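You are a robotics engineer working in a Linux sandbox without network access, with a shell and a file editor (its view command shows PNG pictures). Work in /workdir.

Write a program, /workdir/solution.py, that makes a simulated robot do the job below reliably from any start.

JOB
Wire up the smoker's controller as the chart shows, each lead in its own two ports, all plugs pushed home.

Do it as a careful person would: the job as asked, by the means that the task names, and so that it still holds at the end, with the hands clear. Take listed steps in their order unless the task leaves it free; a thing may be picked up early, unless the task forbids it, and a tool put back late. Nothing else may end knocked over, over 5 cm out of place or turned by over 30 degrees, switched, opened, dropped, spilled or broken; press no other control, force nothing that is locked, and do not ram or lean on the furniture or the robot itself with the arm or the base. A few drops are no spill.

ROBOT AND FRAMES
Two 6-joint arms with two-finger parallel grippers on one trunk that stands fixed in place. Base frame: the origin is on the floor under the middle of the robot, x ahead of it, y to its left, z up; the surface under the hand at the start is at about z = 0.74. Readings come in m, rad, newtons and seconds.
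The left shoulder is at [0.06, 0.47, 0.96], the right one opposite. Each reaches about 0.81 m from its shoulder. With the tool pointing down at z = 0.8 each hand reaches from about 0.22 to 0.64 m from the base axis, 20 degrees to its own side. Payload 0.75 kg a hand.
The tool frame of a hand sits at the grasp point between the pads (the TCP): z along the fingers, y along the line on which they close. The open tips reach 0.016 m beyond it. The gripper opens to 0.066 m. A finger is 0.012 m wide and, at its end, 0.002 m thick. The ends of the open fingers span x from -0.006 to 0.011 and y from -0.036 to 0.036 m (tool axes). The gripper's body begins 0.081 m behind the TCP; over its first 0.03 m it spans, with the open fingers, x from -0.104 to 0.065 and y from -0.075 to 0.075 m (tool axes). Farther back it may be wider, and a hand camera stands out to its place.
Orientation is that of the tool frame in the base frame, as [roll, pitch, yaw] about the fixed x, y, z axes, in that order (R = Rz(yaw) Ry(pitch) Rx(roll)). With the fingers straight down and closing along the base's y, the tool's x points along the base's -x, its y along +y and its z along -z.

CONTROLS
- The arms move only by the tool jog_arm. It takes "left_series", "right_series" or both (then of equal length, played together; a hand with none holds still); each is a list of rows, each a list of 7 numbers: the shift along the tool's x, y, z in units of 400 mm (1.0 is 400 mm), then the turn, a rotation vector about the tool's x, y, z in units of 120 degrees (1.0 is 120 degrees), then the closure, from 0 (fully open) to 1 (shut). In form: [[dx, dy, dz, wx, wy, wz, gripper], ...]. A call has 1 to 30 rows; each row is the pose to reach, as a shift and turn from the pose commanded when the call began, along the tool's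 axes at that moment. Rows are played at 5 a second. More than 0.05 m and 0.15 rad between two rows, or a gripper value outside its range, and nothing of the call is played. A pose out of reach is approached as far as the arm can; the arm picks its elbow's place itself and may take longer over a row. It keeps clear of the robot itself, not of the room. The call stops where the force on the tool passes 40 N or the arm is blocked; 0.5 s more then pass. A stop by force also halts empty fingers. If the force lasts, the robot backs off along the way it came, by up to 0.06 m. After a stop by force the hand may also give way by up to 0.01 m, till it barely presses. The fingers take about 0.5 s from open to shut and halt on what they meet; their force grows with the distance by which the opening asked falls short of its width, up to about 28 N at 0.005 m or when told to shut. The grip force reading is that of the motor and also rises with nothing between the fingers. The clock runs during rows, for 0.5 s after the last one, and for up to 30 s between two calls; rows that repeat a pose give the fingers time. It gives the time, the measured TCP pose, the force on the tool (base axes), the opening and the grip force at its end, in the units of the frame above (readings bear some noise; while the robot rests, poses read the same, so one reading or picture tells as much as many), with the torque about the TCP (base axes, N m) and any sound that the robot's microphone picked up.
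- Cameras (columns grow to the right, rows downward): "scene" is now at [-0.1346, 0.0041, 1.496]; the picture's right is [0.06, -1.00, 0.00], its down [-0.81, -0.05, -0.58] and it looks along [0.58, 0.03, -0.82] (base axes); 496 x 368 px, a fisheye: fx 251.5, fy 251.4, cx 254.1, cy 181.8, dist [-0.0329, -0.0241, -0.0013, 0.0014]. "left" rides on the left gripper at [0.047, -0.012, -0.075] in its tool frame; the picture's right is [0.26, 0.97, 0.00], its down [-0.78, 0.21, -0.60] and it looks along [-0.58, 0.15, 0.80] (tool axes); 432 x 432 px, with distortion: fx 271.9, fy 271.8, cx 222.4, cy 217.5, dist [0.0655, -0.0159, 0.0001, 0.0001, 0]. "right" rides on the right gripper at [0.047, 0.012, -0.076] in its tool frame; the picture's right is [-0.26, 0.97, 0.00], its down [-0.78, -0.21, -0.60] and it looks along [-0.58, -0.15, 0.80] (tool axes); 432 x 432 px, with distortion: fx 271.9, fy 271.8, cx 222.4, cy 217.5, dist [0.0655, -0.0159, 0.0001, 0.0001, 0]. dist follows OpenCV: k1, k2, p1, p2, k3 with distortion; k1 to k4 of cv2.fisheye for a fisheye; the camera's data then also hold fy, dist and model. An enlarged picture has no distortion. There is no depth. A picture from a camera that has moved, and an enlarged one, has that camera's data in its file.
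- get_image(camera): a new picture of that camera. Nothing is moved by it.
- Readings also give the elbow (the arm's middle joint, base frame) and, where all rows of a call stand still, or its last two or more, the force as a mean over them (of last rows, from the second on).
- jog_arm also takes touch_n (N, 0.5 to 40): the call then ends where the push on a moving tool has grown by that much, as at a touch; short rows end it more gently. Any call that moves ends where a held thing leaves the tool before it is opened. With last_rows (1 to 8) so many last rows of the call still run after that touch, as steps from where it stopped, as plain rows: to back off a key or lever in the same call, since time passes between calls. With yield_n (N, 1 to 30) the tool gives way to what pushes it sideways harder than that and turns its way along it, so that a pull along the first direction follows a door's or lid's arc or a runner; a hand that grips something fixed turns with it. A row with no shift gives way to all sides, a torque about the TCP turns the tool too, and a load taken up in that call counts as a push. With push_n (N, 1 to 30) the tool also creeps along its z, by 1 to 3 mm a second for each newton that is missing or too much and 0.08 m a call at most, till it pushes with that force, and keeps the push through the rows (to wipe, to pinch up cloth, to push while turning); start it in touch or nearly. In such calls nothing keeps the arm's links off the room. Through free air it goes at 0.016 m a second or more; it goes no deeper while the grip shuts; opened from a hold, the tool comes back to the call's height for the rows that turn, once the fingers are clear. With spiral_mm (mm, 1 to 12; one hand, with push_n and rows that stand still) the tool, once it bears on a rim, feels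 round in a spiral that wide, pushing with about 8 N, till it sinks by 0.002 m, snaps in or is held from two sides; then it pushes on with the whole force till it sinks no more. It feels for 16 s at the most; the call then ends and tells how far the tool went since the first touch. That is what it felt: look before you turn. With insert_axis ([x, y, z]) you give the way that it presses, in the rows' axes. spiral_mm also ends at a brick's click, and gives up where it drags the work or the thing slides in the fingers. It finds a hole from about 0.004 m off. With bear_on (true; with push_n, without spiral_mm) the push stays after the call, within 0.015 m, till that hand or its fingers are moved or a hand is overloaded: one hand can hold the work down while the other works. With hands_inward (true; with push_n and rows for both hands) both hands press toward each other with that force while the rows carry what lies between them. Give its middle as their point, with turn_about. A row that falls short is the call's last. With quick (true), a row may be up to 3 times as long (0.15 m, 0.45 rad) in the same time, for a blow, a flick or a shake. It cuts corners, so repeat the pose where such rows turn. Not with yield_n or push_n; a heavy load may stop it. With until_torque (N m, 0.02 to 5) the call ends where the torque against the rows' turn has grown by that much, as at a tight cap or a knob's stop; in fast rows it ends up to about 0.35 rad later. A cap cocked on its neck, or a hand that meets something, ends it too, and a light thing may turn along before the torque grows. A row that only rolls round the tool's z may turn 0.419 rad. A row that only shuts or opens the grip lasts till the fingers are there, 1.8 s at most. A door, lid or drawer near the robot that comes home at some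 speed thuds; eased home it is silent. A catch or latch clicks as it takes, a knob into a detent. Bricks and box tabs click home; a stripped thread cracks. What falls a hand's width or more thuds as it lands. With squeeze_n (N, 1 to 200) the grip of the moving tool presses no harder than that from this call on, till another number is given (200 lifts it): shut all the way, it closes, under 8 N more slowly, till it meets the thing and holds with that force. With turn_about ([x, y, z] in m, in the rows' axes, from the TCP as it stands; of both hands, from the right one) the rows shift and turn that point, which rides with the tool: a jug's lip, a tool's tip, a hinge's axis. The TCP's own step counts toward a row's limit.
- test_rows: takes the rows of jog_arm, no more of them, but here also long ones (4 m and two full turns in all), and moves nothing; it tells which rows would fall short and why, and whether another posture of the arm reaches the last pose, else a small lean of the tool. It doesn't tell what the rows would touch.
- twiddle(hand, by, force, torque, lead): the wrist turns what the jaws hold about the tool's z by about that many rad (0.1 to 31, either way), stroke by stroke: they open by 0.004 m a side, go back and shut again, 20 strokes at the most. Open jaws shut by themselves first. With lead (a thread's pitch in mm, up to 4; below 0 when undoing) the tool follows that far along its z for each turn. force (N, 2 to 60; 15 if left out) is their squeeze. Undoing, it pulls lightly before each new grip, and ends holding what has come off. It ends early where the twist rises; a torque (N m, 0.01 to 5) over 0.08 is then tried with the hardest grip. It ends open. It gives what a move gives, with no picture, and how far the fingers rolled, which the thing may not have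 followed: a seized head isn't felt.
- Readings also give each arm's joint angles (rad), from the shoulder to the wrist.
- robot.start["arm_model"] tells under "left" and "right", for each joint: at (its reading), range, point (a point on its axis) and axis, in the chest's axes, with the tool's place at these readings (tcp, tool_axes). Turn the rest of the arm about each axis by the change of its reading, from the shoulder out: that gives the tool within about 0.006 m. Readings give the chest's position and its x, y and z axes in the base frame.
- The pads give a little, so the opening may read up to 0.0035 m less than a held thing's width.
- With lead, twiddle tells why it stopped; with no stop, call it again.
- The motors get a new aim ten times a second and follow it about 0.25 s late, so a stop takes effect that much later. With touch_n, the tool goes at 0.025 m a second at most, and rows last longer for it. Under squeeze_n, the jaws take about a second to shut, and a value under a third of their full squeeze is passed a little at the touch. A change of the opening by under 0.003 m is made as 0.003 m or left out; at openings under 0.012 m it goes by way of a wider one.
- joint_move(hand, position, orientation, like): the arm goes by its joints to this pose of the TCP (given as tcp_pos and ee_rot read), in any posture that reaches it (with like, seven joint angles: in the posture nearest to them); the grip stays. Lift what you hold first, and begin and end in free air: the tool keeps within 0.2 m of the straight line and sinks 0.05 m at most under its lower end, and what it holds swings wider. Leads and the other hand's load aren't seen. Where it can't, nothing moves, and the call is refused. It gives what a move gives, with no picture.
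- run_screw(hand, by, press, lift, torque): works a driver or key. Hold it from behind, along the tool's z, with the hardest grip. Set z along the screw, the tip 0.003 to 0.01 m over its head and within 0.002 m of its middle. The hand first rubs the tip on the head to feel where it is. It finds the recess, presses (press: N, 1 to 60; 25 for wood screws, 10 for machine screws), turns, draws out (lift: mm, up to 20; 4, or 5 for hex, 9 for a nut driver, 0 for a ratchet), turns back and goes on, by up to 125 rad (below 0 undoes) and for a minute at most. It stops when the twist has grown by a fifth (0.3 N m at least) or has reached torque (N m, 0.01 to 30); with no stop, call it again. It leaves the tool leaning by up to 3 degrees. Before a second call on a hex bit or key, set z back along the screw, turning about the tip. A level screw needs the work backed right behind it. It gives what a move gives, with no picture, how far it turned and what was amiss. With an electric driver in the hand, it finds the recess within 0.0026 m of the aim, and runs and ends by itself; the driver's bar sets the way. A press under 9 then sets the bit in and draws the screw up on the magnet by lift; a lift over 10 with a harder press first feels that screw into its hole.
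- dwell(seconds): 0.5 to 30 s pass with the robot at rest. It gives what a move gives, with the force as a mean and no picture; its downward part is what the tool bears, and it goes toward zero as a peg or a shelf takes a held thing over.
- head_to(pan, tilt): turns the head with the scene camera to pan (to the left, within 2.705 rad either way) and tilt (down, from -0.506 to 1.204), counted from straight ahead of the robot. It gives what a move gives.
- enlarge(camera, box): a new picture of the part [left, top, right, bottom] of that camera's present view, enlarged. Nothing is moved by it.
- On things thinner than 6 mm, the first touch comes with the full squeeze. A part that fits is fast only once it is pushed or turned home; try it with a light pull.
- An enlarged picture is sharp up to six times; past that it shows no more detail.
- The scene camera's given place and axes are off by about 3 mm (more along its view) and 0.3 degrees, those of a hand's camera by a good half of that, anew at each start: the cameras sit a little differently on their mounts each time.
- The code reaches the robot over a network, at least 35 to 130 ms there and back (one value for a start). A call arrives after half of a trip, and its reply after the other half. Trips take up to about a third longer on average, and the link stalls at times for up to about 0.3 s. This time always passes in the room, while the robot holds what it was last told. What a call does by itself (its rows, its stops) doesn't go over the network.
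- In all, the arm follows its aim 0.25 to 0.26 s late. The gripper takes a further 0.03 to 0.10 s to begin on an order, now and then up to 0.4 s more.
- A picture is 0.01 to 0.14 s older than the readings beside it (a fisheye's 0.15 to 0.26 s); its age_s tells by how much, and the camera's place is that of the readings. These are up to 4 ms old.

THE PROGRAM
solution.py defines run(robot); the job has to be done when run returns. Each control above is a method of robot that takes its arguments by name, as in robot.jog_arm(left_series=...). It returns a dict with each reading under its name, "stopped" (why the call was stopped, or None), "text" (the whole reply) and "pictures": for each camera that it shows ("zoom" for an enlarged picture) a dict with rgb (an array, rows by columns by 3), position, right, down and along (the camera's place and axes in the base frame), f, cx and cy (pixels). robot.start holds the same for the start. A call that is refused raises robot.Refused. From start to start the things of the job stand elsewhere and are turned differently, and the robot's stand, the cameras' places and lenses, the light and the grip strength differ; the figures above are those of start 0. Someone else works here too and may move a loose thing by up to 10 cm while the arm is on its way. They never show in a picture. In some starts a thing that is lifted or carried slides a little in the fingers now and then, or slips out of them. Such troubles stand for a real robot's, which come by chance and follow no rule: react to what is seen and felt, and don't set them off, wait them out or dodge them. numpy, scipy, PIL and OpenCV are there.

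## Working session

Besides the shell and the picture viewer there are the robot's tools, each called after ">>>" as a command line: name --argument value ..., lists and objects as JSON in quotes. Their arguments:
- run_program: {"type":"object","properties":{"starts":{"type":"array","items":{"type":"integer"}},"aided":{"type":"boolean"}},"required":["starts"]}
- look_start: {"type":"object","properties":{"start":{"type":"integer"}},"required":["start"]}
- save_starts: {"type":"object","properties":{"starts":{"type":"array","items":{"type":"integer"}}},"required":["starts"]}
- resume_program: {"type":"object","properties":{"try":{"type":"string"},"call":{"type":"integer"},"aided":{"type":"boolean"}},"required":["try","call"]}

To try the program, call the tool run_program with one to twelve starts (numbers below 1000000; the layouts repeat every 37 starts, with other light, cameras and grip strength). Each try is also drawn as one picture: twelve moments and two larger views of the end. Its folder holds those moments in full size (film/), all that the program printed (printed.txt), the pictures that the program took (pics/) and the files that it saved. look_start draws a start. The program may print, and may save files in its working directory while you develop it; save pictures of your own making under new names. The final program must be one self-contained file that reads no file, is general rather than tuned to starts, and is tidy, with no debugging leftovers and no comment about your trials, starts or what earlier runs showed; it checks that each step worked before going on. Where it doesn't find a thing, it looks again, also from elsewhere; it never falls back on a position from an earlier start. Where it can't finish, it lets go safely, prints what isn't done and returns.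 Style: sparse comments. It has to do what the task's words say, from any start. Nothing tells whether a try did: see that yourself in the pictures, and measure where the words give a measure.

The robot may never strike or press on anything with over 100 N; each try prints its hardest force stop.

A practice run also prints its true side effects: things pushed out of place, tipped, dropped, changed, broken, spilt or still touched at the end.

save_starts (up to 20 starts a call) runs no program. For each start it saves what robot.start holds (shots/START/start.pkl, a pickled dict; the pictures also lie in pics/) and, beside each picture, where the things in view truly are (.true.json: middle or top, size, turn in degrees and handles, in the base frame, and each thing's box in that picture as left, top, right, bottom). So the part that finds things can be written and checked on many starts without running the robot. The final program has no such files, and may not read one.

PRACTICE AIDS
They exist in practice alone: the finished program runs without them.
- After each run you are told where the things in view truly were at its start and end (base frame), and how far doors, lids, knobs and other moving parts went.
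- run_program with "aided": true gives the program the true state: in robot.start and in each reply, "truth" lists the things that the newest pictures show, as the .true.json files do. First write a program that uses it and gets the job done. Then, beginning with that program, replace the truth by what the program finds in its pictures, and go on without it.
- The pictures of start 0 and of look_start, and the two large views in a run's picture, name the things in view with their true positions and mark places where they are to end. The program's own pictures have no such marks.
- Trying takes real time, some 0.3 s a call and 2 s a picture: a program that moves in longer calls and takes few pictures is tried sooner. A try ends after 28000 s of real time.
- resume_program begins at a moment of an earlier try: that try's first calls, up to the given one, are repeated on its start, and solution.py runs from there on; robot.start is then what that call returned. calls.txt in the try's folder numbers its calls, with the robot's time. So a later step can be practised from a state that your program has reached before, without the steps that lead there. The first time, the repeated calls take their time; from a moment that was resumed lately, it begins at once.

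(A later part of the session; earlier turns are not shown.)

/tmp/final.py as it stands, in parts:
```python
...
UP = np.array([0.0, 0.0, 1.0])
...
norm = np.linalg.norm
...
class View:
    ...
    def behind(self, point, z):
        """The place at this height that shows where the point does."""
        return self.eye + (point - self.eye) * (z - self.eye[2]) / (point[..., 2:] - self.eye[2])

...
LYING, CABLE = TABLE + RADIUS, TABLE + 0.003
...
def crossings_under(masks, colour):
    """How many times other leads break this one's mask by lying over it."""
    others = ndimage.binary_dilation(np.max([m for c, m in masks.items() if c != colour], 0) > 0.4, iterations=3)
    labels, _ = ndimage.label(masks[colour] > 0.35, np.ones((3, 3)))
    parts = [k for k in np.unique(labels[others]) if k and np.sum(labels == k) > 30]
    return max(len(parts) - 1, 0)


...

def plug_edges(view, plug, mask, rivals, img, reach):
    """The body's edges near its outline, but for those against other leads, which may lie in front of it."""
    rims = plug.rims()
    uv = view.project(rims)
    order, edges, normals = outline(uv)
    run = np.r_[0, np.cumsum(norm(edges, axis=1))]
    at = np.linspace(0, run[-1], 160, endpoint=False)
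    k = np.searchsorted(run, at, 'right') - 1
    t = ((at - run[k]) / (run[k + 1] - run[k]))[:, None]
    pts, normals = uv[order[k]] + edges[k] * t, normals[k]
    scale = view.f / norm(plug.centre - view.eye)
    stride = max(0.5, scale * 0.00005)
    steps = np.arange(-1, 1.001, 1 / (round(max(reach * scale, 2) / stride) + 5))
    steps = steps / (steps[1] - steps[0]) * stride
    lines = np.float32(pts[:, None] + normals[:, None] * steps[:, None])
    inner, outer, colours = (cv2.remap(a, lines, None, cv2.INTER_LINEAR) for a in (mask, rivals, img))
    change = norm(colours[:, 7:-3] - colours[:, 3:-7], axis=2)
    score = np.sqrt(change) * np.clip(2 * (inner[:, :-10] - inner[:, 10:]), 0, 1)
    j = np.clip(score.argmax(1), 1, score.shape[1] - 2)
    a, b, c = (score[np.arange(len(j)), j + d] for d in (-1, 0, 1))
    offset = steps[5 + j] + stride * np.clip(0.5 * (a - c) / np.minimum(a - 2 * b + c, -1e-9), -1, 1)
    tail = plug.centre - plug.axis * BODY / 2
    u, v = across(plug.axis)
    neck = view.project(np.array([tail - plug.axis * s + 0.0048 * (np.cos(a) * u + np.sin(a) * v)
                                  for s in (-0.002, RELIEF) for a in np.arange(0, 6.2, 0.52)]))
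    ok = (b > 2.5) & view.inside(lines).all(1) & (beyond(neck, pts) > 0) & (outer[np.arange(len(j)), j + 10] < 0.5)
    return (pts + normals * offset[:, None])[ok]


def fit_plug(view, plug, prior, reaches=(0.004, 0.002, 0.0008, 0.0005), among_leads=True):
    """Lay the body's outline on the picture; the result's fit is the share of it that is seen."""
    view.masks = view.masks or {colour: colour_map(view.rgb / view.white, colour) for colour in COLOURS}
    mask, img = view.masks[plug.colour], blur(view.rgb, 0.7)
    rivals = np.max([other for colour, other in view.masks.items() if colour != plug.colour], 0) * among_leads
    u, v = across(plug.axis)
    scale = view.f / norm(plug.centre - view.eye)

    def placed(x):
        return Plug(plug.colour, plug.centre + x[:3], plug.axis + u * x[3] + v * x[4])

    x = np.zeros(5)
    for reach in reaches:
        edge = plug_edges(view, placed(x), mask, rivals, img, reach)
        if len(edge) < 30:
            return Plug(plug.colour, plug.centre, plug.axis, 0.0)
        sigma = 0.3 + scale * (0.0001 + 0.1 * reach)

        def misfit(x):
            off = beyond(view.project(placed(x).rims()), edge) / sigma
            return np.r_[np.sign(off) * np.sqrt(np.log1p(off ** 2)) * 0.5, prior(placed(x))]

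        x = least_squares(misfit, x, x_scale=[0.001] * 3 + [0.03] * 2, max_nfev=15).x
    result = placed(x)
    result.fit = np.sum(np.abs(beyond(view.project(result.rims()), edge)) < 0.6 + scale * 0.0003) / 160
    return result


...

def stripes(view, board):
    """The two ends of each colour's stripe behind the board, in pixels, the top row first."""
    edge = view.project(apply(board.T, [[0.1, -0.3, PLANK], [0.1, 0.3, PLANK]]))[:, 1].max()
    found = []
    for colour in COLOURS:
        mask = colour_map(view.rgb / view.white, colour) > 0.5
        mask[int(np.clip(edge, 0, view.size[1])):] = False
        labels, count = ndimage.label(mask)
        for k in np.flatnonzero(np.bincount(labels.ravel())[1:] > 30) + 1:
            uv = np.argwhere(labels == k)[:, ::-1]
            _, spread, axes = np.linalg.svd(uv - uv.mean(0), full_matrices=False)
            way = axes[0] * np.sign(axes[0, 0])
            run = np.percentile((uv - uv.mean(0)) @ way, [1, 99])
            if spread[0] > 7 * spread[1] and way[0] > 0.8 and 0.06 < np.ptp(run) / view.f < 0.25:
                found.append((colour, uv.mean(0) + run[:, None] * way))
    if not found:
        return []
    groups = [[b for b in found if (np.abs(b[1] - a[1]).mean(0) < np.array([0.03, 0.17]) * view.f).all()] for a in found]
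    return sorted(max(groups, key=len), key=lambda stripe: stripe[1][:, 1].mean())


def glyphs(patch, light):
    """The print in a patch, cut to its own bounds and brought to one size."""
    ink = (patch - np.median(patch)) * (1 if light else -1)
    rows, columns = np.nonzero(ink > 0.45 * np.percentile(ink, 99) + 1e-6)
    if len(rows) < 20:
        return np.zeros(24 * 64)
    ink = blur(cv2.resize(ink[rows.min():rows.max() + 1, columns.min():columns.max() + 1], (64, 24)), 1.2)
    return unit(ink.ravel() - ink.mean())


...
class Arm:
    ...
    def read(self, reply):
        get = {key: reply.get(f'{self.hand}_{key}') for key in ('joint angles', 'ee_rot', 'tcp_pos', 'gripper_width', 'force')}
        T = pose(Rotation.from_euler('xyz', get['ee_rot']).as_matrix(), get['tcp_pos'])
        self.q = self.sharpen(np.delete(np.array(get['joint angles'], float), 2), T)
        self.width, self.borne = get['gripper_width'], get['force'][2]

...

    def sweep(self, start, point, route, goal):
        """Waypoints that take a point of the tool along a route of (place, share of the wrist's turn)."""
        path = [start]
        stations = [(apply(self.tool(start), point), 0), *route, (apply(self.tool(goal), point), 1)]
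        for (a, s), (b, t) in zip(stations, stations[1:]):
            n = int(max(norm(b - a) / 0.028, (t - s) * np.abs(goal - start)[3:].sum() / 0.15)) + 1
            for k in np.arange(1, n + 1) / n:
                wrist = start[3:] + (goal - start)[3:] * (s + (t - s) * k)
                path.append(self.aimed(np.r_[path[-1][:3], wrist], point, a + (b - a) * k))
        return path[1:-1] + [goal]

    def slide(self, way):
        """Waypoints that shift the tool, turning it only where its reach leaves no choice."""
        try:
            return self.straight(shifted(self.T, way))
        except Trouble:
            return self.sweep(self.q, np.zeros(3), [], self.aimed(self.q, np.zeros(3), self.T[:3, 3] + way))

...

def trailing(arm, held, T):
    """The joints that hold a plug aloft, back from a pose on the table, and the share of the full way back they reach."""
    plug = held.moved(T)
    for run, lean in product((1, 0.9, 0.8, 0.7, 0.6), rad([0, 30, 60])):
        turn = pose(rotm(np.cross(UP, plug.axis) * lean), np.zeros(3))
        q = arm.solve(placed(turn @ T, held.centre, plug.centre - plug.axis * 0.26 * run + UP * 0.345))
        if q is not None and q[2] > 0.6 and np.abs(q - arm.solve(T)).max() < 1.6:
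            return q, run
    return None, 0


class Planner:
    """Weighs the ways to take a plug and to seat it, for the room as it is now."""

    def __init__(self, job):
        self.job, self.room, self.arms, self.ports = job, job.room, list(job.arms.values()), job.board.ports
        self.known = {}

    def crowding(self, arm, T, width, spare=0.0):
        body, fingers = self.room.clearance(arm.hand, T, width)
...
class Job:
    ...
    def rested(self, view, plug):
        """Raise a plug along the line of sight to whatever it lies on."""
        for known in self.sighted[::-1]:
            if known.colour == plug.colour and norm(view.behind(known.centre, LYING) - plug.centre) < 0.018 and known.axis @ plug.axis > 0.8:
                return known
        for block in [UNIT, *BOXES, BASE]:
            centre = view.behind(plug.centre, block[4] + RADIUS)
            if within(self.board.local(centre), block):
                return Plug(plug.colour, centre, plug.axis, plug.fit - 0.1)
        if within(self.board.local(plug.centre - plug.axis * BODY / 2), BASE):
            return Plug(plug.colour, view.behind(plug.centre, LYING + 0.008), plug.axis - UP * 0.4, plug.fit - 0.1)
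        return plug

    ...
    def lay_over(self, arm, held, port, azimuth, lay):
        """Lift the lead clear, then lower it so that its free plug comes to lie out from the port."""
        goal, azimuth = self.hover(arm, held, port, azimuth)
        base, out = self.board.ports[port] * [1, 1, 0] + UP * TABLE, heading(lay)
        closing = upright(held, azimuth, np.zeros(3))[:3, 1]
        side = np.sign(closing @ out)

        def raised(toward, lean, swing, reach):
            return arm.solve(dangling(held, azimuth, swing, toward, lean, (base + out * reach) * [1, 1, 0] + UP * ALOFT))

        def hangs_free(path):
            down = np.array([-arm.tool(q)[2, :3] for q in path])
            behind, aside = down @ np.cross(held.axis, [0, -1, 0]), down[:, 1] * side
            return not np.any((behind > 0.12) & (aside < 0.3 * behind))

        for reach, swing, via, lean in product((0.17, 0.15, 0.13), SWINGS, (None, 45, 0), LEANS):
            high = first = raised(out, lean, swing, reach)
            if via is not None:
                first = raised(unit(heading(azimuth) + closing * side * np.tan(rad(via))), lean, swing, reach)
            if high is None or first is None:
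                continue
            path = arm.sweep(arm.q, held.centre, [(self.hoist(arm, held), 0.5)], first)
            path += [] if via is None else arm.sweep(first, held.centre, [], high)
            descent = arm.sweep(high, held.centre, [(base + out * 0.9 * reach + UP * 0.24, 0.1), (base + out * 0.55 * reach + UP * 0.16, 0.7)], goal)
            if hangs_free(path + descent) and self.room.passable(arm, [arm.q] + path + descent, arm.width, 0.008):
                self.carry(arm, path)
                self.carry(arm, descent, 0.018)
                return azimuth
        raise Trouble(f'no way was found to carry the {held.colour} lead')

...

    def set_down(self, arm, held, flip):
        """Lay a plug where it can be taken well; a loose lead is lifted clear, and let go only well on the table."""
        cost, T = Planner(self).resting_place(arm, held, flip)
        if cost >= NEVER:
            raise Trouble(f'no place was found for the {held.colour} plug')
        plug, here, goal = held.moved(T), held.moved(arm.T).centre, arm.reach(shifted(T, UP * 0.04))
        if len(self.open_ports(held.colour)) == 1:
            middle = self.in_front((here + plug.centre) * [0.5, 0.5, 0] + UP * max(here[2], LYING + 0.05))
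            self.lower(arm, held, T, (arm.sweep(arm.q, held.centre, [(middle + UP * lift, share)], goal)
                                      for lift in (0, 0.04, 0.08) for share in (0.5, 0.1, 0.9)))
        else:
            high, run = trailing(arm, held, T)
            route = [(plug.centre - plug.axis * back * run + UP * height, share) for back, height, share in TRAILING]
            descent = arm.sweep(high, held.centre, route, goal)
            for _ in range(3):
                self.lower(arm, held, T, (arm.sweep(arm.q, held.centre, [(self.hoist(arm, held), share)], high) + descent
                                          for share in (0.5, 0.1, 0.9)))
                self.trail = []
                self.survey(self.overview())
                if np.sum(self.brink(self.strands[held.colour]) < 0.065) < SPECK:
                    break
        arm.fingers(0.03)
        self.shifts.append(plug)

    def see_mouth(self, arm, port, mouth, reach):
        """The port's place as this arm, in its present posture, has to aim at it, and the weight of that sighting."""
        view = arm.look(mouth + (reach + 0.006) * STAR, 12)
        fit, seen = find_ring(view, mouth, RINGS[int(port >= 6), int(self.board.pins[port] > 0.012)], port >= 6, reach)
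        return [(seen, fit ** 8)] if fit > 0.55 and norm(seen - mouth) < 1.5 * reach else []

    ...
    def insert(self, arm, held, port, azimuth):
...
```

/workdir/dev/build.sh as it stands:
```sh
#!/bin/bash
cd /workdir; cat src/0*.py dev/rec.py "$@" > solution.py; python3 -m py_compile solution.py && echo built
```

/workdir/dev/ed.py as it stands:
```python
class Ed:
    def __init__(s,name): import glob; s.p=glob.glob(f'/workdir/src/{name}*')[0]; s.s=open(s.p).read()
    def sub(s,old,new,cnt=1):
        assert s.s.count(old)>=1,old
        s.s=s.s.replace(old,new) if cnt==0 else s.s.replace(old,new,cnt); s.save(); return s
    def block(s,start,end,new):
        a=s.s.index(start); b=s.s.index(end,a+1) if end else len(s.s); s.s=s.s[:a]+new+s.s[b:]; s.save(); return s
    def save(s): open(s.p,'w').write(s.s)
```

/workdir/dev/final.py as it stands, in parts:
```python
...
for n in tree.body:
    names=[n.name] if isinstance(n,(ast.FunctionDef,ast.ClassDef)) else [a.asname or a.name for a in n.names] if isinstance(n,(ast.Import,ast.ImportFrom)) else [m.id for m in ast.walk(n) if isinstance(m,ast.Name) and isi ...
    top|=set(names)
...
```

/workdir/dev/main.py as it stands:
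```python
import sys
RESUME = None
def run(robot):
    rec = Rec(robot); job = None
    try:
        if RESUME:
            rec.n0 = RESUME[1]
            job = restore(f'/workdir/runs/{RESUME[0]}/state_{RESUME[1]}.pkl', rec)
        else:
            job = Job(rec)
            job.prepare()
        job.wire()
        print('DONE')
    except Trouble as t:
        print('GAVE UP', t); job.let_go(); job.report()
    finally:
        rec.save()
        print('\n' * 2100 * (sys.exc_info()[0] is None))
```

```bash
cd /workdir; python3 - <<'E'
import sys,re; sys.path.insert(0,'dev')
from ed import Ed
def rename(e,start,end,old,new):
    a=e.s.index(start); b=e.s.index(end,a+1) if end else len(e.s)
    e.s=e.s[:a]+re.sub(r'\b'+old+r'\b',new,e.s[a:b])+e.s[b:]; e.save()
e=Ed('05'); rename(e,'def plug_edges','def fit_plug','run','length'); rename(e,'def fit_plug',None,'placed','varied')
e=Ed('06'); rename(e,'def stripes','def glyphs','run','extent'); e.sub('labels, count =','labels, _ =')
e=Ed('07'); rename(e,'    def sweep','    def slide','stations','stops')
e=Ed('08'); rename(e,'def trailing','class Planner','run','stretch')
e=Ed('09'); rename(e,'    def set_down','    def see_mouth','run','stretch')
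e.sub("""            if known.colour == plug.colour and norm(view.behind(known.centre, LYING) - plug.centre) < 0.018 and known.axis @ plug.axis > 0.8:
""","""            near = norm(view.behind(known.centre, LYING) - plug.centre) < 0.018
            if known.colour == plug.colour and near and known.axis @ plug.axis > 0.8:
""")
e.sub("""            descent = arm.sweep(high, held.centre, [(base + out * 0.9 * reach + UP * 0.24, 0.1), (base + out * 0.55 * reach + UP * 0.16, 0.7)], goal)
""","""            route = [(base + out * 0.9 * reach + UP * 0.24, 0.1), (base + out * 0.55 * reach + UP * 0.16, 0.7)]
            descent = arm.sweep(high, held.centre, route, goal)
""")
s=open('dev/final.py').read().replace("else [m.id for m in ast.walk(n) if isinstance(m,ast.Name) and isinstance(m.ctx,ast.Store)]","else [m.id for t in getattr(n,'targets',[]) for m in ast.walk(t) if isinstance(m,ast.Name)]")
open('dev/final.py','w').write(s)
E
python3 dev/final.py /tmp/final.py; awk 'length>130' /tmp/final.py; python3 -c "
import importlib.util as u; s=u.spec_from_file_location('f','/tmp/final.py'); m=u.module_from_spec(s); s.loader.exec_module(m); print(m.run)"; cat dev/mock.py | head -30
```

```text
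1997 lines; longest [128, 128, 129, 129, 131, 131, 131, 133, 133, 133, 136, 138]
    return fit * (np.mean(np.abs(sol.fun[:72]) < 2) > 0.55), view.eye + (seen - view.eye) * (radius / (size + x[2]) if fit > 0.8 else 1)
                    clutter = 2 * self.clutter(plug, yaw, opening, 0.03) if foreseen else 3 * self.clutter(plug, yaw, opening, 0.007)
            poses = (dangling(gripped(None, tilt), azimuth, swing, heading(lay), lean, at) for swing, lean in product(SWINGS, LEANS))
                if not 0.06 < abs(middle - point[0]) < 0.14 or self.job.brink(tip) < 0.01 or norm(pts - tip, axis=1).min() < 0.008:
            standing = [views[0].behind(self.board.ports[i] + UP * BODY / 2, LYING) for i in self.wiring[colour] if i in self.room.seated]
        cost, azimuth = min((planner.stance(arm, held, port, az) + 6 * (az - azimuth) ** 2, az) for az in rad(np.arange(-60, 61, 5)))
        return sum(weight if i >= 6 else 0.3 for i, port in enumerate(PORTS) if low < port[1] < high and i not in self.room.seated)
            if self.seatings[port] < 6 and (move := Planner(self).retake(port, len(self.open_ports(self.room.seated[port])) == 1)):
<function run at 0x7f63ad1f2020>
"""Kinematic stand-in for the robot, for smoke tests only."""
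import pickle, sys, os, numpy as np
exec(open('/workdir/dev/load.py').read())
class Refused(Exception): pass
class Mock:
    Refused=Refused
    def __init__(s, start=0):
        s.start=pickle.load(open(f'/workdir/shots/{start}/start.pkl','rb')); s.L=pickle.load(open(f'/workdir/runs/011_start{start}/log.pkl','rb'))
        s.q={h:np.delete(np.array(s.start[h+'_joint angles']),2) for h in SIDE}; s.t=0; s.w={h:0.066 for h in SIDE}; s.k=0
        s.V=[View(l['pic']) for l in s.L]; s.mount={h:inv(fk(h,s.q[h]))@View(s.start['pictures'][h]).T for h in SIDE}
    def reply(s):
        r={k:v for k,v in s.start.items()}; r['pictures']={}; r['time']=s.t
        for h in SIDE:
            T=fk(h,s.q[h]); r[h+'_tcp_pos']=list(T[:3,3]); r[h+'_ee_rot']=list(Rotation.from_matrix(T[:3,:3]).as_euler('xyz'))
            r[h+'_joint angles']=list(np.insert(s.q[h],2,0)); r[h+'_gripper_width']=s.w[h]
        return r
    def head_to(s,**k): return s.reply()
    def dwell(s,**k): return s.reply()
    def test_rows(s,**k): return dict(text='ok')
    def jog_arm(s,**k):
        for h in SIDE:
            rows=k.get(h+'_series')
            if rows is None: continue
            assert 1<=len(rows)<=30
            T0=fk(h,s.q[h]); P=T0
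            for r in rows:
                T=T0@pose(rotm(np.array(r[3:6])*2.0944),np.array(r[:3])*0.4)
                if np.linalg.norm((T-P)[:3,3])>0.05 or np.linalg.norm(rotv(T[:3,:3]@P[:3,:3].T))>0.15: raise Refused('step')
                P=T; c=ik(h,T)
                if c: s.q[h]=min(c,key=lambda a:np.abs(a-s.q[h]).sum())
```

```bash
cd /workdir; cp -r src src_042; dev/build.sh dev/main.py; grep "^RESUME" solution.py
```

```text
built
RESUME = None
```

>>> run_program --starts '[168,205,167,158,166,169,170,171,148,151,153,157]'

```text
start 168: the program ran to its end; ended at 1090 s after 779 calls; force stops 0; side effects: none; picture: runs/042_start168/film.png
truly, at the start (base frame, m): orange lead middle [0.357, -0.287, 0.743]; orange plug middle [0.375, -0.122, 0.747], turned 4.0 degrees; orange plug middle [0.339, -0.451, 0.747], turned -3.0 degrees; purple lead middle [0.264, 0.128, 0.743]; purple plug middle [0.238, 0.292, 0.747], turned 19.0 degrees; purple plug middle [0.289, -0.036, 0.747], turned 12.0 degrees; yellow lead middle [0.38, 0.131, 0.743]; yellow plug middle [0.386, 0.299, 0.747], turned 8.0 degrees; yellow plug middle [0.373, -0.037, 0.747], turned 1.0 degrees; green lead middle [0.227, -0.306, 0.743]; green plug middle [0.216, -0.474, 0.747], turned 3.0 degrees; blue lead middle [0.293, -0.266, 0.743]; blue plug middle [0.322, -0.103, 0.747], turned -8.0 degrees; blue plug middle [0.263, -0.429, 0.747], turned 144.0 degrees
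truly, at the end (base frame, m): red lead middle [0.46, 0.143, 0.843]; red plug middle [0.466, 0.013, 0.815], turned -78.0 degrees; orange lead middle [0.425, 0.135, 0.832]; purple lead middle [0.465, 0.048, 0.825]; purple plug middle [0.466, -0.057, 0.815], turned -31.0 degrees; yellow lead middle [0.457, -0.122, 0.833]; yellow plug middle [0.466, -0.023, 0.812], turned -24.0 degrees; yellow plug middle [0.453, -0.2, 0.795], turned 176.0 degrees; green lead middle [0.467, -0.179, 0.83]; green plug middle [0.466, -0.128, 0.812], turned 23.0 degrees; green plug middle [0.453, -0.275, 0.795], turned 25.0 degrees; blue lead middle [0.462, -0.223, 0.851]; blue plug middle [0.453, -0.349, 0.797], turned -20.0 degrees
-0.1 5.8] [3.8 3.2 8.4] 
  push 11 [-1.  0.1 2.9] [ 2.7 0.3 16.5] 
  push 15 [-1.5358 -0.0589 -1.2886] [ 4.9 -0.5 18.7] snap
 stands 0.8313 [-0.4505 0.1201 -0.2534]
 seated True [-0.4505 0.1201 -0.2534] [ 0.0078 0.0024 -1.  ]
MARK 776 t 1088
inspect 1:0.86/-0.8 0:0.78/-0.3 2:0.66/-0.5 6:0.62/-0.1 7:0.75/0.3 8:0.87/-0.5 9:0.78/0.2 10:0.74/-0.6 11:0.50/-0.2 3:0.84/-1.0 5:0.76/-0.4 4:0.80/-0.9
DONE

start 205: the program ran to its end; ended at 1044 s after 686 calls; force stops 0; side effects: none; picture: runs/042_start205/film.png
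truly, at the start (base frame, m): orange lead middle [0.357, -0.287, 0.743]; orange plug middle [0.375, -0.122, 0.747], turned 4.0 degrees; orange plug middle [0.339, -0.451, 0.747], turned -3.0 degrees; purple lead middle [0.264, 0.128, 0.743]; purple plug middle [0.238, 0.292, 0.747], turned 19.0 degrees; yellow lead middle [0.38, 0.131, 0.743]; yellow plug middle [0.386, 0.299, 0.747], turned 8.0 degrees; yellow plug middle [0.373, -0.037, 0.747], turned 1.0 degrees; green lead middle [0.227, -0.306, 0.743]; green plug middle [0.238, -0.139, 0.747], turned 0.0 degrees; blue lead middle [0.293, -0.266, 0.743]; blue plug middle [0.322, -0.103, 0.747], turned -8.0 degrees; blue plug middle [0.263, -0.429, 0.747], turned 144.0 degrees; wiring chart middle [0.73, -0.162, 0.873], turned -96.0 degrees
truly, at the end (base frame, m): red lead middle [0.455, 0.148, 0.844]; red plug middle [0.453, 0.268, 0.798], turned 29.0 degrees; orange lead middle [0.466, 0.145, 0.882]; orange plug middle [0.453, 0.195, 0.797], turned 26.0 degrees; purple lead middle [0.472, 0.05, 0.875]; yellow lead middle [0.462, -0.128, 0.836]; yellow plug middle [0.453, -0.201, 0.795], turned 136.0 degrees; green lead middle [0.452, -0.226, 0.841]; green plug middle [0.453, -0.275, 0.795], turned -44.0 degrees; green plug middle [0.466, -0.128, 0.812], turned -111.0 degrees; blue lead middle [0.469, -0.217, 0.841]; blue plug middle [0.453, -0.349, 0.798], turned 76.0 degrees
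-0.0777 -0.6506 -1.0005]
  push 7 [-0.6 -0.5 4.5] [-0.5 2.2 12.6] 
  push 11 [-1.1684 -0.3921 -0.3769] [-1.4 5.1 18.5] snap
 stands 0.7125 [-0.8908 -0.1746 0.0757]
 seated True [-0.8908 -0.1746 0.0757] [ 0.009 -0.0161 -0.9998]
MARK 683 t 1042
inspect 1:0.85/-0.5 0:0.73/0.1 2:0.78/-0.5 6:0.83/-0.3 7:0.86/-0.3 8:0.86/-0.5 9:0.77/-0.6 10:0.71/0.2 11:0.63/-0.4 3:0.82/-0.4 5:0.82/0.6 4:0.69/-0.4
DONE

start 167: the program ran to its end; ended at 903 s after 598 calls; force stops 0; side effects: none; picture: runs/042_start167/film.png
truly, at the start (base frame, m): red lead middle [0.406, 0.274, 0.744]; red plug middle [0.382, 0.44, 0.747], turned 14.0 degrees; red plug middle [0.459, 0.117, 0.747], turned -170.0 degrees; orange lead middle [0.459, -0.194, 0.743]; orange plug middle [0.454, -0.029, 0.747], turned 12.0 degrees; orange plug middle [0.464, -0.36, 0.747], turned 5.0 degrees; purple lead middle [0.371, 0.071, 0.743]; purple plug middle [0.328, 0.231, 0.747], turned 25.0 degrees; purple plug middle [0.413, -0.089, 0.747], turned 18.0 degrees; yellow lead middle [0.415, 0.185, 0.743]; yellow plug middle [0.415, 0.353, 0.747], turned 8.0 degrees; yellow plug middle [0.415, 0.017, 0.747], turned 3.0 degrees; green lead middle [0.375, -0.328, 0.743]; green plug middle [0.331, -0.166, 0.747], turned 19.0 degrees; green plug middle [0.418, -0.491, 0.747], turned 22.0 degrees; blue lead middle [0.289, -0.269, 0.743]
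truly, at the end (base frame, m): red lead middle [0.519, 0.139, 0.83]; red plug middle [0.516, 0.013, 0.814], turned 64.0 degrees; orange lead middle [0.51, 0.168, 0.838]; orange plug middle [0.516, 0.049, 0.815], turned -105.0 degrees; purple lead middle [0.517, 0.046, 0.828]; purple plug middle [0.503, 0.12, 0.797], turned 34.0 degrees; purple plug middle [0.516, -0.058, 0.814], turned 87.0 degrees; yellow lead middle [0.538, -0.107, 0.852]; yellow plug middle [0.503, -0.2, 0.795], turned 138.0 degrees; yellow plug middle [0.516, -0.023, 0.812], turned 155.0 degrees; green lead middle [0.499, -0.227, 0.853]; green plug middle [0.503, -0.275, 0.795], turned -26.0 degrees; green plug middle [0.516, -0.128, 0.812], turned -162.0 degrees; blue lead middle [0.511, -0.231, 0.838]; blue plug middle [0.503, -0.348, 0.798], turned 154.0 degrees
 [ 0.4047 -0.243 -1.1676]
  push 7 [ 0.2 -0.  4.6] [ 1.1 2.5 10.7] 
  push 11 [-0.518  0.1271 -0.9472] [-0.7 5.8 15.7] snap
 stands 0.6438 [-0.1992 0.3171 -0.2899]
 seated True [-0.1992 0.3171 -0.2899] [ 0.0035 -0.0588 -0.9983]
MARK 595 t 901
inspect 1:0.88/-0.2 0:0.44/0.8 2:0.67/-0.0 6:0.68/-0.0 7:0.86/-0.2 8:0.87/-0.5 9:0.83/-0.6 10:0.79/-0.8 11:0.84/-0.2 3:0.82/-0.2 5:0.65/1.3 4:0.74/0.0
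DONE

start 158: the program ran to its end; ended at 774 s after 514 calls; force stops 0; side effects: none; picture: runs/042_start158/film.png
truly, at the start (base frame, m): red lead middle [0.415, 0.211, 0.743]; red plug middle [0.37, 0.052, 0.747], turned -12.0 degrees; orange lead middle [0.412, -0.271, 0.743]; orange plug middle [0.423, -0.106, 0.747], turned 6.0 degrees; orange plug middle [0.401, -0.436, 0.747], turned -1.0 degrees; purple lead middle [0.332, 0.19, 0.743]; purple plug middle [0.378, 0.349, 0.747], turned -5.0 degrees; purple plug middle [0.287, 0.031, 0.747], turned -12.0 degrees; yellow lead middle [0.365, 0.15, 0.75]; yellow plug middle [0.333, 0.315, 0.747], turned -179.0 degrees; yellow plug middle [0.391, -0.016, 0.747], turned 11.0 degrees; green lead middle [0.296, -0.309, 0.744]; green plug middle [0.31, -0.148, 0.747], turned 4.0 degrees; green plug middle [0.27, -0.471, 0.747], turned 178.0 degrees; blue lead middle [0.325, -0.204, 0.744]; blue plug middle [0.327, -0.039, 0.747], turned -179.0 degrees
truly, at the end (base frame, m): red lead middle [0.507, 0.149, 0.841]; red plug middle [0.516, 0.013, 0.814], turned 37.0 degrees; orange lead middle [0.51, 0.144, 0.88]; orange plug middle [0.503, 0.195, 0.797], turned 12.0 degrees; purple lead middle [0.536, 0.033, 0.853]; yellow lead middle [0.532, -0.12, 0.855]; yellow plug middle [0.503, -0.2, 0.795], turned 137.0 degrees; green lead middle [0.494, -0.232, 0.849]; green plug middle [0.503, -0.275, 0.795], turned 11.0 degrees; green plug middle [0.516, -0.128, 0.812], turned 118.0 degrees; blue lead middle [0.503, -0.221, 0.853]; blue plug middle [0.503, -0.35, 0.797], turned 147.0 degrees
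 [-0.2868 -0.0291 -1.3567]
  push 7 [-0.6 0.  4.2] [ 4.1 6.4 10.8] 
  push 11 [-0.4044 -0.2892 -0.9467] [ 7.  5. 14.3] snap
 stands 0.675 [ 0.3149 -0.3583 -0.4999]
 seated True [ 0.3149 -0.3583 -0.4999] [-0.012  0.0195 -0.9997]
MARK 511 t 772
inspect 1:0.86/-0.3 0:0.63/0.5 2:0.77/-0.2 6:0.85/-0.0 7:0.86/-0.4 8:0.87/-0.4 9:0.78/-0.3 10:0.77/-0.8 11:0.82/-0.1 3:0.81/-0.6 5:0.79/0.0 4:0.71/0.0
DONE

start 166: the program ran to its end; ended at 864 s after 613 calls; force stops 0; side effects: none; picture: runs/042_start166/film.png
truly, at the start (base frame, m): red lead middle [0.427, 0.196, 0.745]; red plug middle [0.388, 0.357, 0.747], turned 13.0 degrees; red plug middle [0.463, 0.035, 0.747], turned -167.0 degrees; orange lead middle [0.422, -0.195, 0.743]; orange plug middle [0.405, -0.03, 0.747], turned 16.0 degrees; orange plug middle [0.439, -0.36, 0.747], turned 9.0 degrees; purple lead middle [0.269, 0.221, 0.743]; purple plug middle [0.279, 0.386, 0.747], turned 6.0 degrees; purple plug middle [0.259, 0.055, 0.747], turned 0.0 degrees; yellow lead middle [0.427, 0.27, 0.743]; yellow plug middle [0.398, 0.105, 0.747], turned -7.0 degrees; green lead middle [0.31, -0.056, 0.743]; green plug middle [0.318, 0.112, 0.747], turned 3.0 degrees; green plug middle [0.301, -0.224, 0.747], turned 9.0 degrees; blue lead middle [0.334, -0.127, 0.745]; blue plug middle [0.296, 0.034, 0.748], turned 11.0 degrees
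truly, at the end (base frame, m): red lead middle [0.521, 0.245, 0.846]; red plug middle [0.503, 0.369, 0.797], turned 28.0 degrees; red plug middle [0.516, 0.113, 0.814], turned -52.0 degrees; orange lead middle [0.502, 0.248, 0.825]; orange plug middle [0.503, 0.295, 0.797], turned 150.0 degrees; purple lead middle [0.509, 0.144, 0.833]; yellow lead middle [0.503, 0.007, 0.826]; yellow plug middle [0.503, -0.1, 0.795], turned -30.0 degrees; yellow plug middle [0.516, 0.077, 0.812], turned -168.0 degrees; green lead middle [0.493, -0.13, 0.855]; green plug middle [0.503, -0.175, 0.795], turned -28.0 degrees; green plug middle [0.516, -0.028, 0.812], turned 159.0 degrees; blue lead middle [0.511, -0.131, 0.839]; blue plug middle [0.503, -0.248, 0.798], turned 161.0 degrees
 3.3 -4.5 23.3] 
 in hand 1 0.7125 [3.9 0.9 9.1] [-1. 42.2] 0.0137
  push 12 [-0.5123 -0.0736 -0.1992] [ 6.4 -7.7 15.4] snap
 stands 0.5813 [-0.2732 -0.0895 -0.3279]
 seated True [-0.2732 -0.0895 -0.3279] [-0.0054 0.0031 -1.  ]
MARK 610 t 862
inspect 1:0.61/-0.7 0:0.76/-0.6 2:0.61/0.8 6:0.62/-0.6 7:0.74/-0.3 8:0.69/-0.3 9:0.68/-0.5 10:0.71/0.1 11:0.51/-0.2 3:0.83/-1.0 5:0.72/0.3 4:0.74/-0.8
DONE

start 169: the program ran to its end; ended at 854 s after 563 calls; force stops 0; side effects: none; picture: runs/042_start169/film.png
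truly, at the start (base frame, m): red lead middle [0.358, 0.221, 0.743]; red plug middle [0.372, 0.387, 0.747], turned -1.0 degrees; red plug middle [0.343, 0.056, 0.747], turned 2.0 degrees; orange lead middle [0.415, -0.265, 0.743]; orange plug middle [0.415, -0.099, 0.747], turned 8.0 degrees; orange plug middle [0.415, -0.431, 0.747], turned 3.0 degrees; purple lead middle [0.303, 0.218, 0.743]; purple plug middle [0.289, 0.053, 0.747], turned -2.0 degrees; yellow lead middle [0.47, 0.245, 0.743]; yellow plug middle [0.463, 0.076, 0.747], turned -5.0 degrees; green lead middle [0.288, -0.242, 0.743]; blue lead middle [0.353, -0.32, 0.743]; blue plug middle [0.361, -0.155, 0.747], turned -1.0 degrees; blue plug middle [0.343, -0.486, 0.747], turned 152.0 degrees
truly, at the end (base frame, m): red lead middle [0.511, 0.144, 0.84]; red plug middle [0.504, 0.269, 0.797], turned -159.0 degrees; orange lead middle [0.549, 0.134, 0.863]; orange plug middle [0.516, 0.047, 0.814], turned 25.0 degrees; purple lead middle [0.533, 0.048, 0.836]; purple plug middle [0.503, 0.12, 0.797], turned 168.0 degrees; yellow lead middle [0.529, -0.128, 0.879]; yellow plug middle [0.503, -0.2, 0.795], turned 139.0 degrees; green lead middle [0.551, -0.205, 0.835]; green plug middle [0.503, -0.275, 0.795], turned 32.0 degrees; green plug middle [0.516, -0.128, 0.812], turned 5.0 degrees; blue lead middle [0.514, -0.222, 0.853]; blue plug middle [0.503, -0.349, 0.798], turned -16.0 degrees
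0.] [ 0.1805 0.7679 -0.7127]
  push 7 [0.1 0.9 6.3] [ 1.1 1.5 13.5] 
  push 11 [-0.5659 0.8339 -0.1801] [ 4.6 -1. 15.4] snap
 stands 0.8938 [-0.6613 -0.1276 0.1308]
 seated True [-0.6613 -0.1276 0.1308] [ 0.0166 -0.0212 -0.9996]
MARK 560 t 852
inspect 1:0.85/-0.4 0:0.74/0.5 2:0.76/0.1 6:0.87/-0.1 7:0.84/0.2 8:0.87/-0.0 9:0.84/-0.3 10:0.80/-0.4 11:0.82/-0.1 3:0.82/-0.2 5:0.80/0.3 4:0.82/-0.1
DONE

start 170: the program ran to its end; ended at 1015 s after 701 calls; force stops 0; side effects: none; picture: runs/042_start170/film.png
truly, at the start (base frame, m): red lead middle [0.419, 0.132, 0.743]; red plug middle [0.429, 0.297, 0.747], turned 4.0 degrees; red plug middle [0.406, -0.033, 0.747], turned 4.0 degrees; orange lead middle [0.509, -0.427, 0.743]; orange plug middle [0.481, -0.263, 0.747], turned 20.0 degrees; orange plug middle [0.537, -0.59, 0.747], turned 13.0 degrees; purple lead middle [0.422, 0.2, 0.744]; purple plug middle [0.355, 0.352, 0.747], turned -156.0 degrees; purple plug middle [0.491, 0.05, 0.748], turned 16.0 degrees; yellow lead middle [0.465, 0.085, 0.743]; yellow plug middle [0.465, 0.253, 0.747], turned 16.0 degrees; yellow plug middle [0.465, -0.083, 0.747], turned 3.0 degrees; green lead middle [0.449, -0.494, 0.743]; green plug middle [0.439, -0.327, 0.747], turned 7.0 degrees; green plug middle [0.458, -0.662, 0.747], turned 10.0 degrees; blue lead middle [0.39, -0.376, 0.743]
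truly, at the end (base frame, m): red lead middle [0.558, 0.047, 0.846]; red plug middle [0.566, -0.087, 0.814], turned 51.0 degrees; purple lead middle [0.573, -0.087, 0.867]; purple plug middle [0.565, -0.158, 0.814], turned 171.0 degrees; yellow lead middle [0.567, -0.193, 0.87]; yellow plug middle [0.565, -0.123, 0.812], turned 122.0 degrees; yellow plug middle [0.553, -0.3, 0.795], turned -143.0 degrees; green lead middle [0.56, -0.278, 0.823]; green plug middle [0.553, -0.375, 0.795], turned 47.0 degrees; green plug middle [0.566, -0.228, 0.812], turned -126.0 degrees; blue lead middle [0.56, -0.323, 0.849]; blue plug middle [0.553, -0.449, 0.798], turned -27.0 degrees
.4 5.3] [ 0.3 0.9 10.4] 
  push 11 [-0.8 -0.4 3. ] [ 3.8 3.3 17.4] 
  push 15 [-1.2936 -0.4173 -1.3426] [ 2.1 0.6 19.4] snap
 stands 0.6875 [-0.7027 -0.0451 0.1897]
 seated True [-0.7027 -0.0451 0.1897] [-0.0022 0.0109 -0.9999]
MARK 698 t 1013
inspect 1:0.68/-0.4 0:0.74/0.1 2:0.74/-0.5 6:0.82/0.1 7:0.86/-0.3 8:0.79/-0.6 9:0.85/-1.1 10:0.76/-1.1 11:0.69/0.1 3:0.66/-0.2 5:0.77/0.2 4:0.75/-0.0
DONE

start 171: the program ran to its end; ended at 826 s after 568 calls; force stops 0; side effects: none; picture: runs/042_start171/film.png
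truly, at the start (base frame, m): red lead middle [0.322, 0.204, 0.743]; red plug middle [0.314, 0.37, 0.747], turned 7.0 degrees; red plug middle [0.329, 0.039, 0.747], turned 9.0 degrees; orange lead middle [0.429, -0.303, 0.75]; orange plug middle [0.412, -0.135, 0.747], turned 11.0 degrees; orange plug middle [0.47, -0.461, 0.747], turned 15.0 degrees; purple lead middle [0.249, 0.241, 0.743]; purple plug middle [0.24, 0.406, 0.747], turned 13.0 degrees; purple plug middle [0.259, 0.076, 0.747], turned 6.0 degrees; yellow lead middle [0.378, 0.152, 0.743]; yellow plug middle [0.386, 0.32, 0.747], turned 7.0 degrees; yellow plug middle [0.371, -0.015, 0.747], turned 0.0 degrees; green lead middle [0.257, -0.163, 0.743]; green plug middle [0.285, 0.002, 0.747], turned -6.0 degrees; green plug middle [0.228, -0.329, 0.747], turned -3.0 degrees; blue lead middle [0.376, -0.251, 0.743]
truly, at the end (base frame, m): red lead middle [0.461, 0.141, 0.849]; red plug middle [0.466, 0.012, 0.814], turned 153.0 degrees; purple lead middle [0.446, 0.047, 0.831]; purple plug middle [0.453, 0.12, 0.797], turned -142.0 degrees; yellow lead middle [0.463, -0.128, 0.836]; yellow plug middle [0.466, -0.023, 0.812], turned -26.0 degrees; yellow plug middle [0.453, -0.2, 0.795], turned 142.0 degrees; green lead middle [0.45, -0.226, 0.849]; green plug middle [0.453, -0.275, 0.795], turned -37.0 degrees; green plug middle [0.466, -0.128, 0.812], turned -153.0 degrees; blue lead middle [0.458, -0.223, 0.852]; blue plug middle [0.453, -0.35, 0.797], turned -11.0 degrees
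507 -0.6715 -0.6882]
  push 7 [-0.3 -0.1 4.8] [ 1.2 -2.9 11.7] 
  push 11 [-0.4678 -0.182 -0.4982] [ 0.7 3. 16.3] snap
 stands 0.6625 [-0.9108 -0.0004 -0.0985]
 seated True [-0.9108 -0.0004 -0.0985] [-0.0064 -0.0105 -0.9999]
MARK 565 t 824
inspect 1:0.85/-0.2 0:0.79/-0.3 2:0.51/-0.3 6:0.81/-0.9 7:0.69/-0.5 8:0.72/-0.4 9:0.76/-0.7 10:0.72/-1.2 11:0.68/-0.3 3:0.82/-0.8 5:0.75/-0.2 4:0.71/-0.4
DONE

start 148: the program ran to its end; ended at 919 s after 607 calls; force stops 0; side effects: none; picture: runs/042_start148/film.png
truly, at the start (base frame, m): red lead middle [0.466, 0.259, 0.748]; red plug middle [0.512, 0.419, 0.747], turned -13.0 degrees; red plug middle [0.433, 0.097, 0.747], turned 165.0 degrees; orange lead middle [0.439, -0.231, 0.743]; orange plug middle [0.442, -0.065, 0.747], turned 9.0 degrees; orange plug middle [0.436, -0.396, 0.747], turned 2.0 degrees; purple lead middle [0.316, 0.189, 0.743]; purple plug middle [0.335, 0.354, 0.747], turned 3.0 degrees; purple plug middle [0.296, 0.025, 0.747], turned -4.0 degrees; yellow lead middle [0.413, 0.101, 0.743]; yellow plug middle [0.432, 0.268, 0.747], turned 3.0 degrees; yellow plug middle [0.395, -0.066, 0.747], turned -3.0 degrees; green lead middle [0.316, -0.326, 0.745]; green plug middle [0.294, -0.158, 0.747], turned 5.0 degrees; blue lead middle [0.321, -0.226, 0.75]; blue plug middle [0.327, -0.059, 0.747], turned -4.0 degrees
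truly, at the end (base frame, m): red lead middle [0.506, 0.152, 0.843]; red plug middle [0.516, 0.014, 0.815], turned 10.0 degrees; orange lead middle [0.519, 0.145, 0.858]; orange plug middle [0.504, 0.195, 0.797], turned 9.0 degrees; purple lead middle [0.514, 0.047, 0.861]; purple plug middle [0.504, 0.12, 0.798], turned -144.0 degrees; yellow lead middle [0.494, -0.095, 0.824]; yellow plug middle [0.503, -0.2, 0.795], turned -3.0 degrees; yellow plug middle [0.516, -0.023, 0.812], turned 177.0 degrees; green lead middle [0.499, -0.191, 0.827]; green plug middle [0.516, -0.128, 0.812], turned 25.0 degrees; green plug middle [0.503, -0.275, 0.795], turned 83.0 degrees; blue lead middle [0.507, -0.23, 0.841]; blue plug middle [0.516, -0.093, 0.814], turned 163.0 degrees; blue plug middle [0.503, -0.347, 0.798], turned 163.0 degrees
.7 0.5 7.1] [-1.3 0.1 15.9] 
  push 11 [ 1.2 -0.  2.8] [-2.1 -2.6 17.6] 
  push 15 [ 0.8932 -0.2841 -1.5902] [ 2.4 3.6 22. ] snap
 stands 0.6687 [-0.138 -0.1324 -0.3566]
 seated True [-0.138 -0.1324 -0.3566] [-0.0009 0.0383 -0.9993]
MARK 604 t 917
inspect 1:0.85/0.3 0:0.62/0.5 2:0.79/0.7 6:0.82/0.0 7:0.86/0.2 8:0.76/-0.2 9:0.76/-0.2 10:0.68/0.3 11:0.73/0.0 3:0.61/-0.1 5:0.66/1.0 4:0.81/-0.3
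DONE

start 151: the program ran to its end; ended at 808 s after 567 calls; force stops 0; side effects: none; picture: runs/042_start151/film.png
truly, at the start (base frame, m): red lead middle [0.352, 0.2, 0.743]; red plug middle [0.345, 0.366, 0.747], turned 6.0 degrees; red plug middle [0.358, 0.034, 0.747], turned 9.0 degrees; orange lead middle [0.429, -0.185, 0.743]; orange plug middle [0.449, -0.02, 0.748], turned -177.0 degrees; orange plug middle [0.409, -0.349, 0.747], turned -6.0 degrees; purple lead middle [0.425, 0.069, 0.743]; purple plug middle [0.396, 0.232, 0.747], turned -170.0 degrees; purple plug middle [0.459, -0.093, 0.747], turned 17.0 degrees; yellow lead middle [0.445, 0.229, 0.743]; yellow plug middle [0.435, 0.396, 0.747], turned 13.0 degrees; yellow plug middle [0.456, 0.061, 0.747], turned 7.0 degrees; green lead middle [0.28, -0.237, 0.743]; green plug middle [0.263, -0.07, 0.747], turned 9.0 degrees; green plug middle [0.296, -0.405, 0.747], turned 13.0 degrees; blue lead middle [0.374, -0.307, 0.743]
truly, at the end (base frame, m): red lead middle [0.509, 0.142, 0.849]; red plug middle [0.503, 0.27, 0.797], turned -166.0 degrees; orange lead middle [0.51, 0.137, 0.849]; orange plug middle [0.503, 0.195, 0.797], turned -149.0 degrees; purple lead middle [0.531, 0.028, 0.88]; purple plug middle [0.503, 0.12, 0.797], turned -15.0 degrees; purple plug middle [0.515, -0.057, 0.815], turned 114.0 degrees; yellow lead middle [0.524, -0.117, 0.885]; yellow plug middle [0.503, -0.2, 0.795], turned 140.0 degrees; green lead middle [0.508, -0.222, 0.823]; green plug middle [0.516, -0.128, 0.812], turned 138.0 degrees; green plug middle [0.503, -0.275, 0.795], turned 156.0 degrees; blue lead middle [0.514, -0.222, 0.85]; blue plug middle [0.503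, -0.349, 0.798], turned -11.0 degrees
b [0. 0.] [ 0.9434 0.3463 -1.7177]
  push 7 [0.9 0.6 5.1] [ 0.5 4.1 12.4] 
  push 11 [ 0.364  0.3311 -0.5289] [-0.1 3.7 16.7] snap
 stands 0.6813 [0.2996 0.288 0.2679]
 seated True [0.2996 0.288 0.2679] [-0.0059 -0.0026 -1.  ]
MARK 564 t 806
inspect 1:0.75/-0.3 0:0.79/-0.5 2:0.72/-0.6 6:0.84/0.4 7:0.86/-0.3 8:0.87/-0.4 9:0.85/-0.6 10:0.83/-0.7 11:0.83/-0.1 3:0.76/-0.3 5:0.78/0.0 4:0.62/-0.3
DONE

start 153: the program ran to its end; ended at 1480 s after 1034 calls; force stops 1, the hardest at 40 N; side effects: none; picture: runs/042_start153/film.png
truly, at the start (base frame, m): red lead middle [0.361, 0.234, 0.743]; red plug middle [0.342, 0.399, 0.747], turned 11.0 degrees; red plug middle [0.38, 0.07, 0.747], turned 13.0 degrees; orange lead middle [0.456, -0.303, 0.743]; orange plug middle [0.43, -0.137, 0.747], turned 16.0 degrees; purple lead middle [0.279, 0.161, 0.743]; purple plug middle [0.288, 0.327, 0.747], turned 7.0 degrees; yellow lead middle [0.429, 0.132, 0.743]; yellow plug middle [0.398, 0.297, 0.747], turned 21.0 degrees; yellow plug middle [0.461, -0.033, 0.747], turned 14.0 degrees; green lead middle [0.273, -0.311, 0.743]; green plug middle [0.258, -0.144, 0.747], turned 9.0 degrees; green plug middle [0.286, -0.479, 0.747], turned 12.0 degrees; blue lead middle [0.374, -0.176, 0.743]; blue plug middle [0.408, -0.014, 0.747], turned -10.0 degrees; blue plug middle [0.338, -0.338, 0.747], turned 143.0 degrees
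truly, at the end (base frame, m): red lead middle [0.507, 0.143, 0.849]; red plug middle [0.515, 0.013, 0.815], turned -2.0 degrees; red plug middle [0.503, 0.269, 0.797], turned -166.0 degrees; orange lead middle [0.509, 0.119, 0.834]; orange plug middle [0.516, 0.047, 0.818], turned -118.0 degrees; purple lead middle [0.514, 0.045, 0.823]; purple plug middle [0.504, 0.119, 0.798], turned 72.0 degrees; purple plug middle [0.516, -0.057, 0.815], turned -78.0 degrees; yellow lead middle [0.502, -0.122, 0.827]; yellow plug middle [0.516, -0.023, 0.812], turned -16.0 degrees; green lead middle [0.509, -0.185, 0.881]; green plug middle [0.503, -0.275, 0.795], turned -83.0 degrees; blue lead middle [0.505, -0.231, 0.837]; blue plug middle [0.503, -0.348, 0.798], turned 158.0 degrees
0.0 11:0.81/-0.2 3:0.79/-0.2 5:0.70/1.1 4:0.83/0.4
survey
options
survey
options
survey
options
survey
options
survey
options
survey
options
survey red0:0.586/0.379/42/0.61 pur2:0.537/0.142/30/0.53
options
survey
options
survey
options
survey
options
survey
options
survey
options
survey
options
GAVE UP no way was found to take what is left
Not done: the orange plug is not home in the controller.

start 157: the program ran to its end; ended at 1114 s after 793 calls; force stops 0; side effects: none; picture: runs/042_start157/film.png
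truly, at the start (base frame, m): red lead middle [0.354, 0.153, 0.743]; red plug middle [0.373, 0.318, 0.747], turned -3.0 degrees; red plug middle [0.334, -0.011, 0.747], turned 0.0 degrees; orange lead middle [0.448, -0.258, 0.744]; orange plug middle [0.466, -0.092, 0.747], turned 0.0 degrees; purple lead middle [0.304, 0.211, 0.743]; purple plug middle [0.336, 0.373, 0.747], turned -1.0 degrees; purple plug middle [0.272, 0.048, 0.747], turned -8.0 degrees; yellow lead middle [0.42, 0.231, 0.743]; yellow plug middle [0.427, 0.399, 0.747], turned 8.0 degrees; yellow plug middle [0.413, 0.063, 0.747], turned 1.0 degrees; green lead middle [0.298, -0.262, 0.743]; green plug middle [0.292, -0.094, 0.747], turned 6.0 degrees; green plug middle [0.302, -0.43, 0.747], turned 9.0 degrees; blue lead middle [0.444, -0.344, 0.743]; blue plug middle [0.459, -0.179, 0.747], turned -3.0 degrees
truly, at the end (base frame, m): red lead middle [0.514, 0.145, 0.841]; red plug middle [0.516, 0.013, 0.815], turned 10.0 degrees; red plug middle [0.503, 0.269, 0.797], turned -152.0 degrees; orange lead middle [0.497, 0.139, 0.843]; orange plug middle [0.517, 0.048, 0.817], turned 26.0 degrees; purple lead middle [0.511, 0.042, 0.83]; purple plug middle [0.516, -0.057, 0.814], turned -47.0 degrees; purple plug middle [0.503, 0.12, 0.797], turned -155.0 degrees; yellow lead middle [0.54, -0.118, 0.874]; yellow plug middle [0.516, -0.023, 0.812], turned -23.0 degrees; green lead middle [0.503, -0.227, 0.84]; green plug middle [0.503, -0.275, 0.795], turned -34.0 degrees; blue lead middle [0.505, -0.231, 0.841]; blue plug middle [0.503, -0.347, 0.798], turned 164.0 degrees
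.5 11:0.82/-0.5 3:0.79/-0.3 5:0.64/0.8 4:0.69/-0.1
survey
options
survey
options
survey
options
survey
options
survey
options
survey
options
survey red3:0.581/0.376/36/0.57 ora2:0.520/0.270/24/0.49
options
survey
options
survey
options
survey
options
survey
options
survey
options
survey
options
GAVE UP no way was found to take what is left
Not done: the orange plug is not home in the controller.
```

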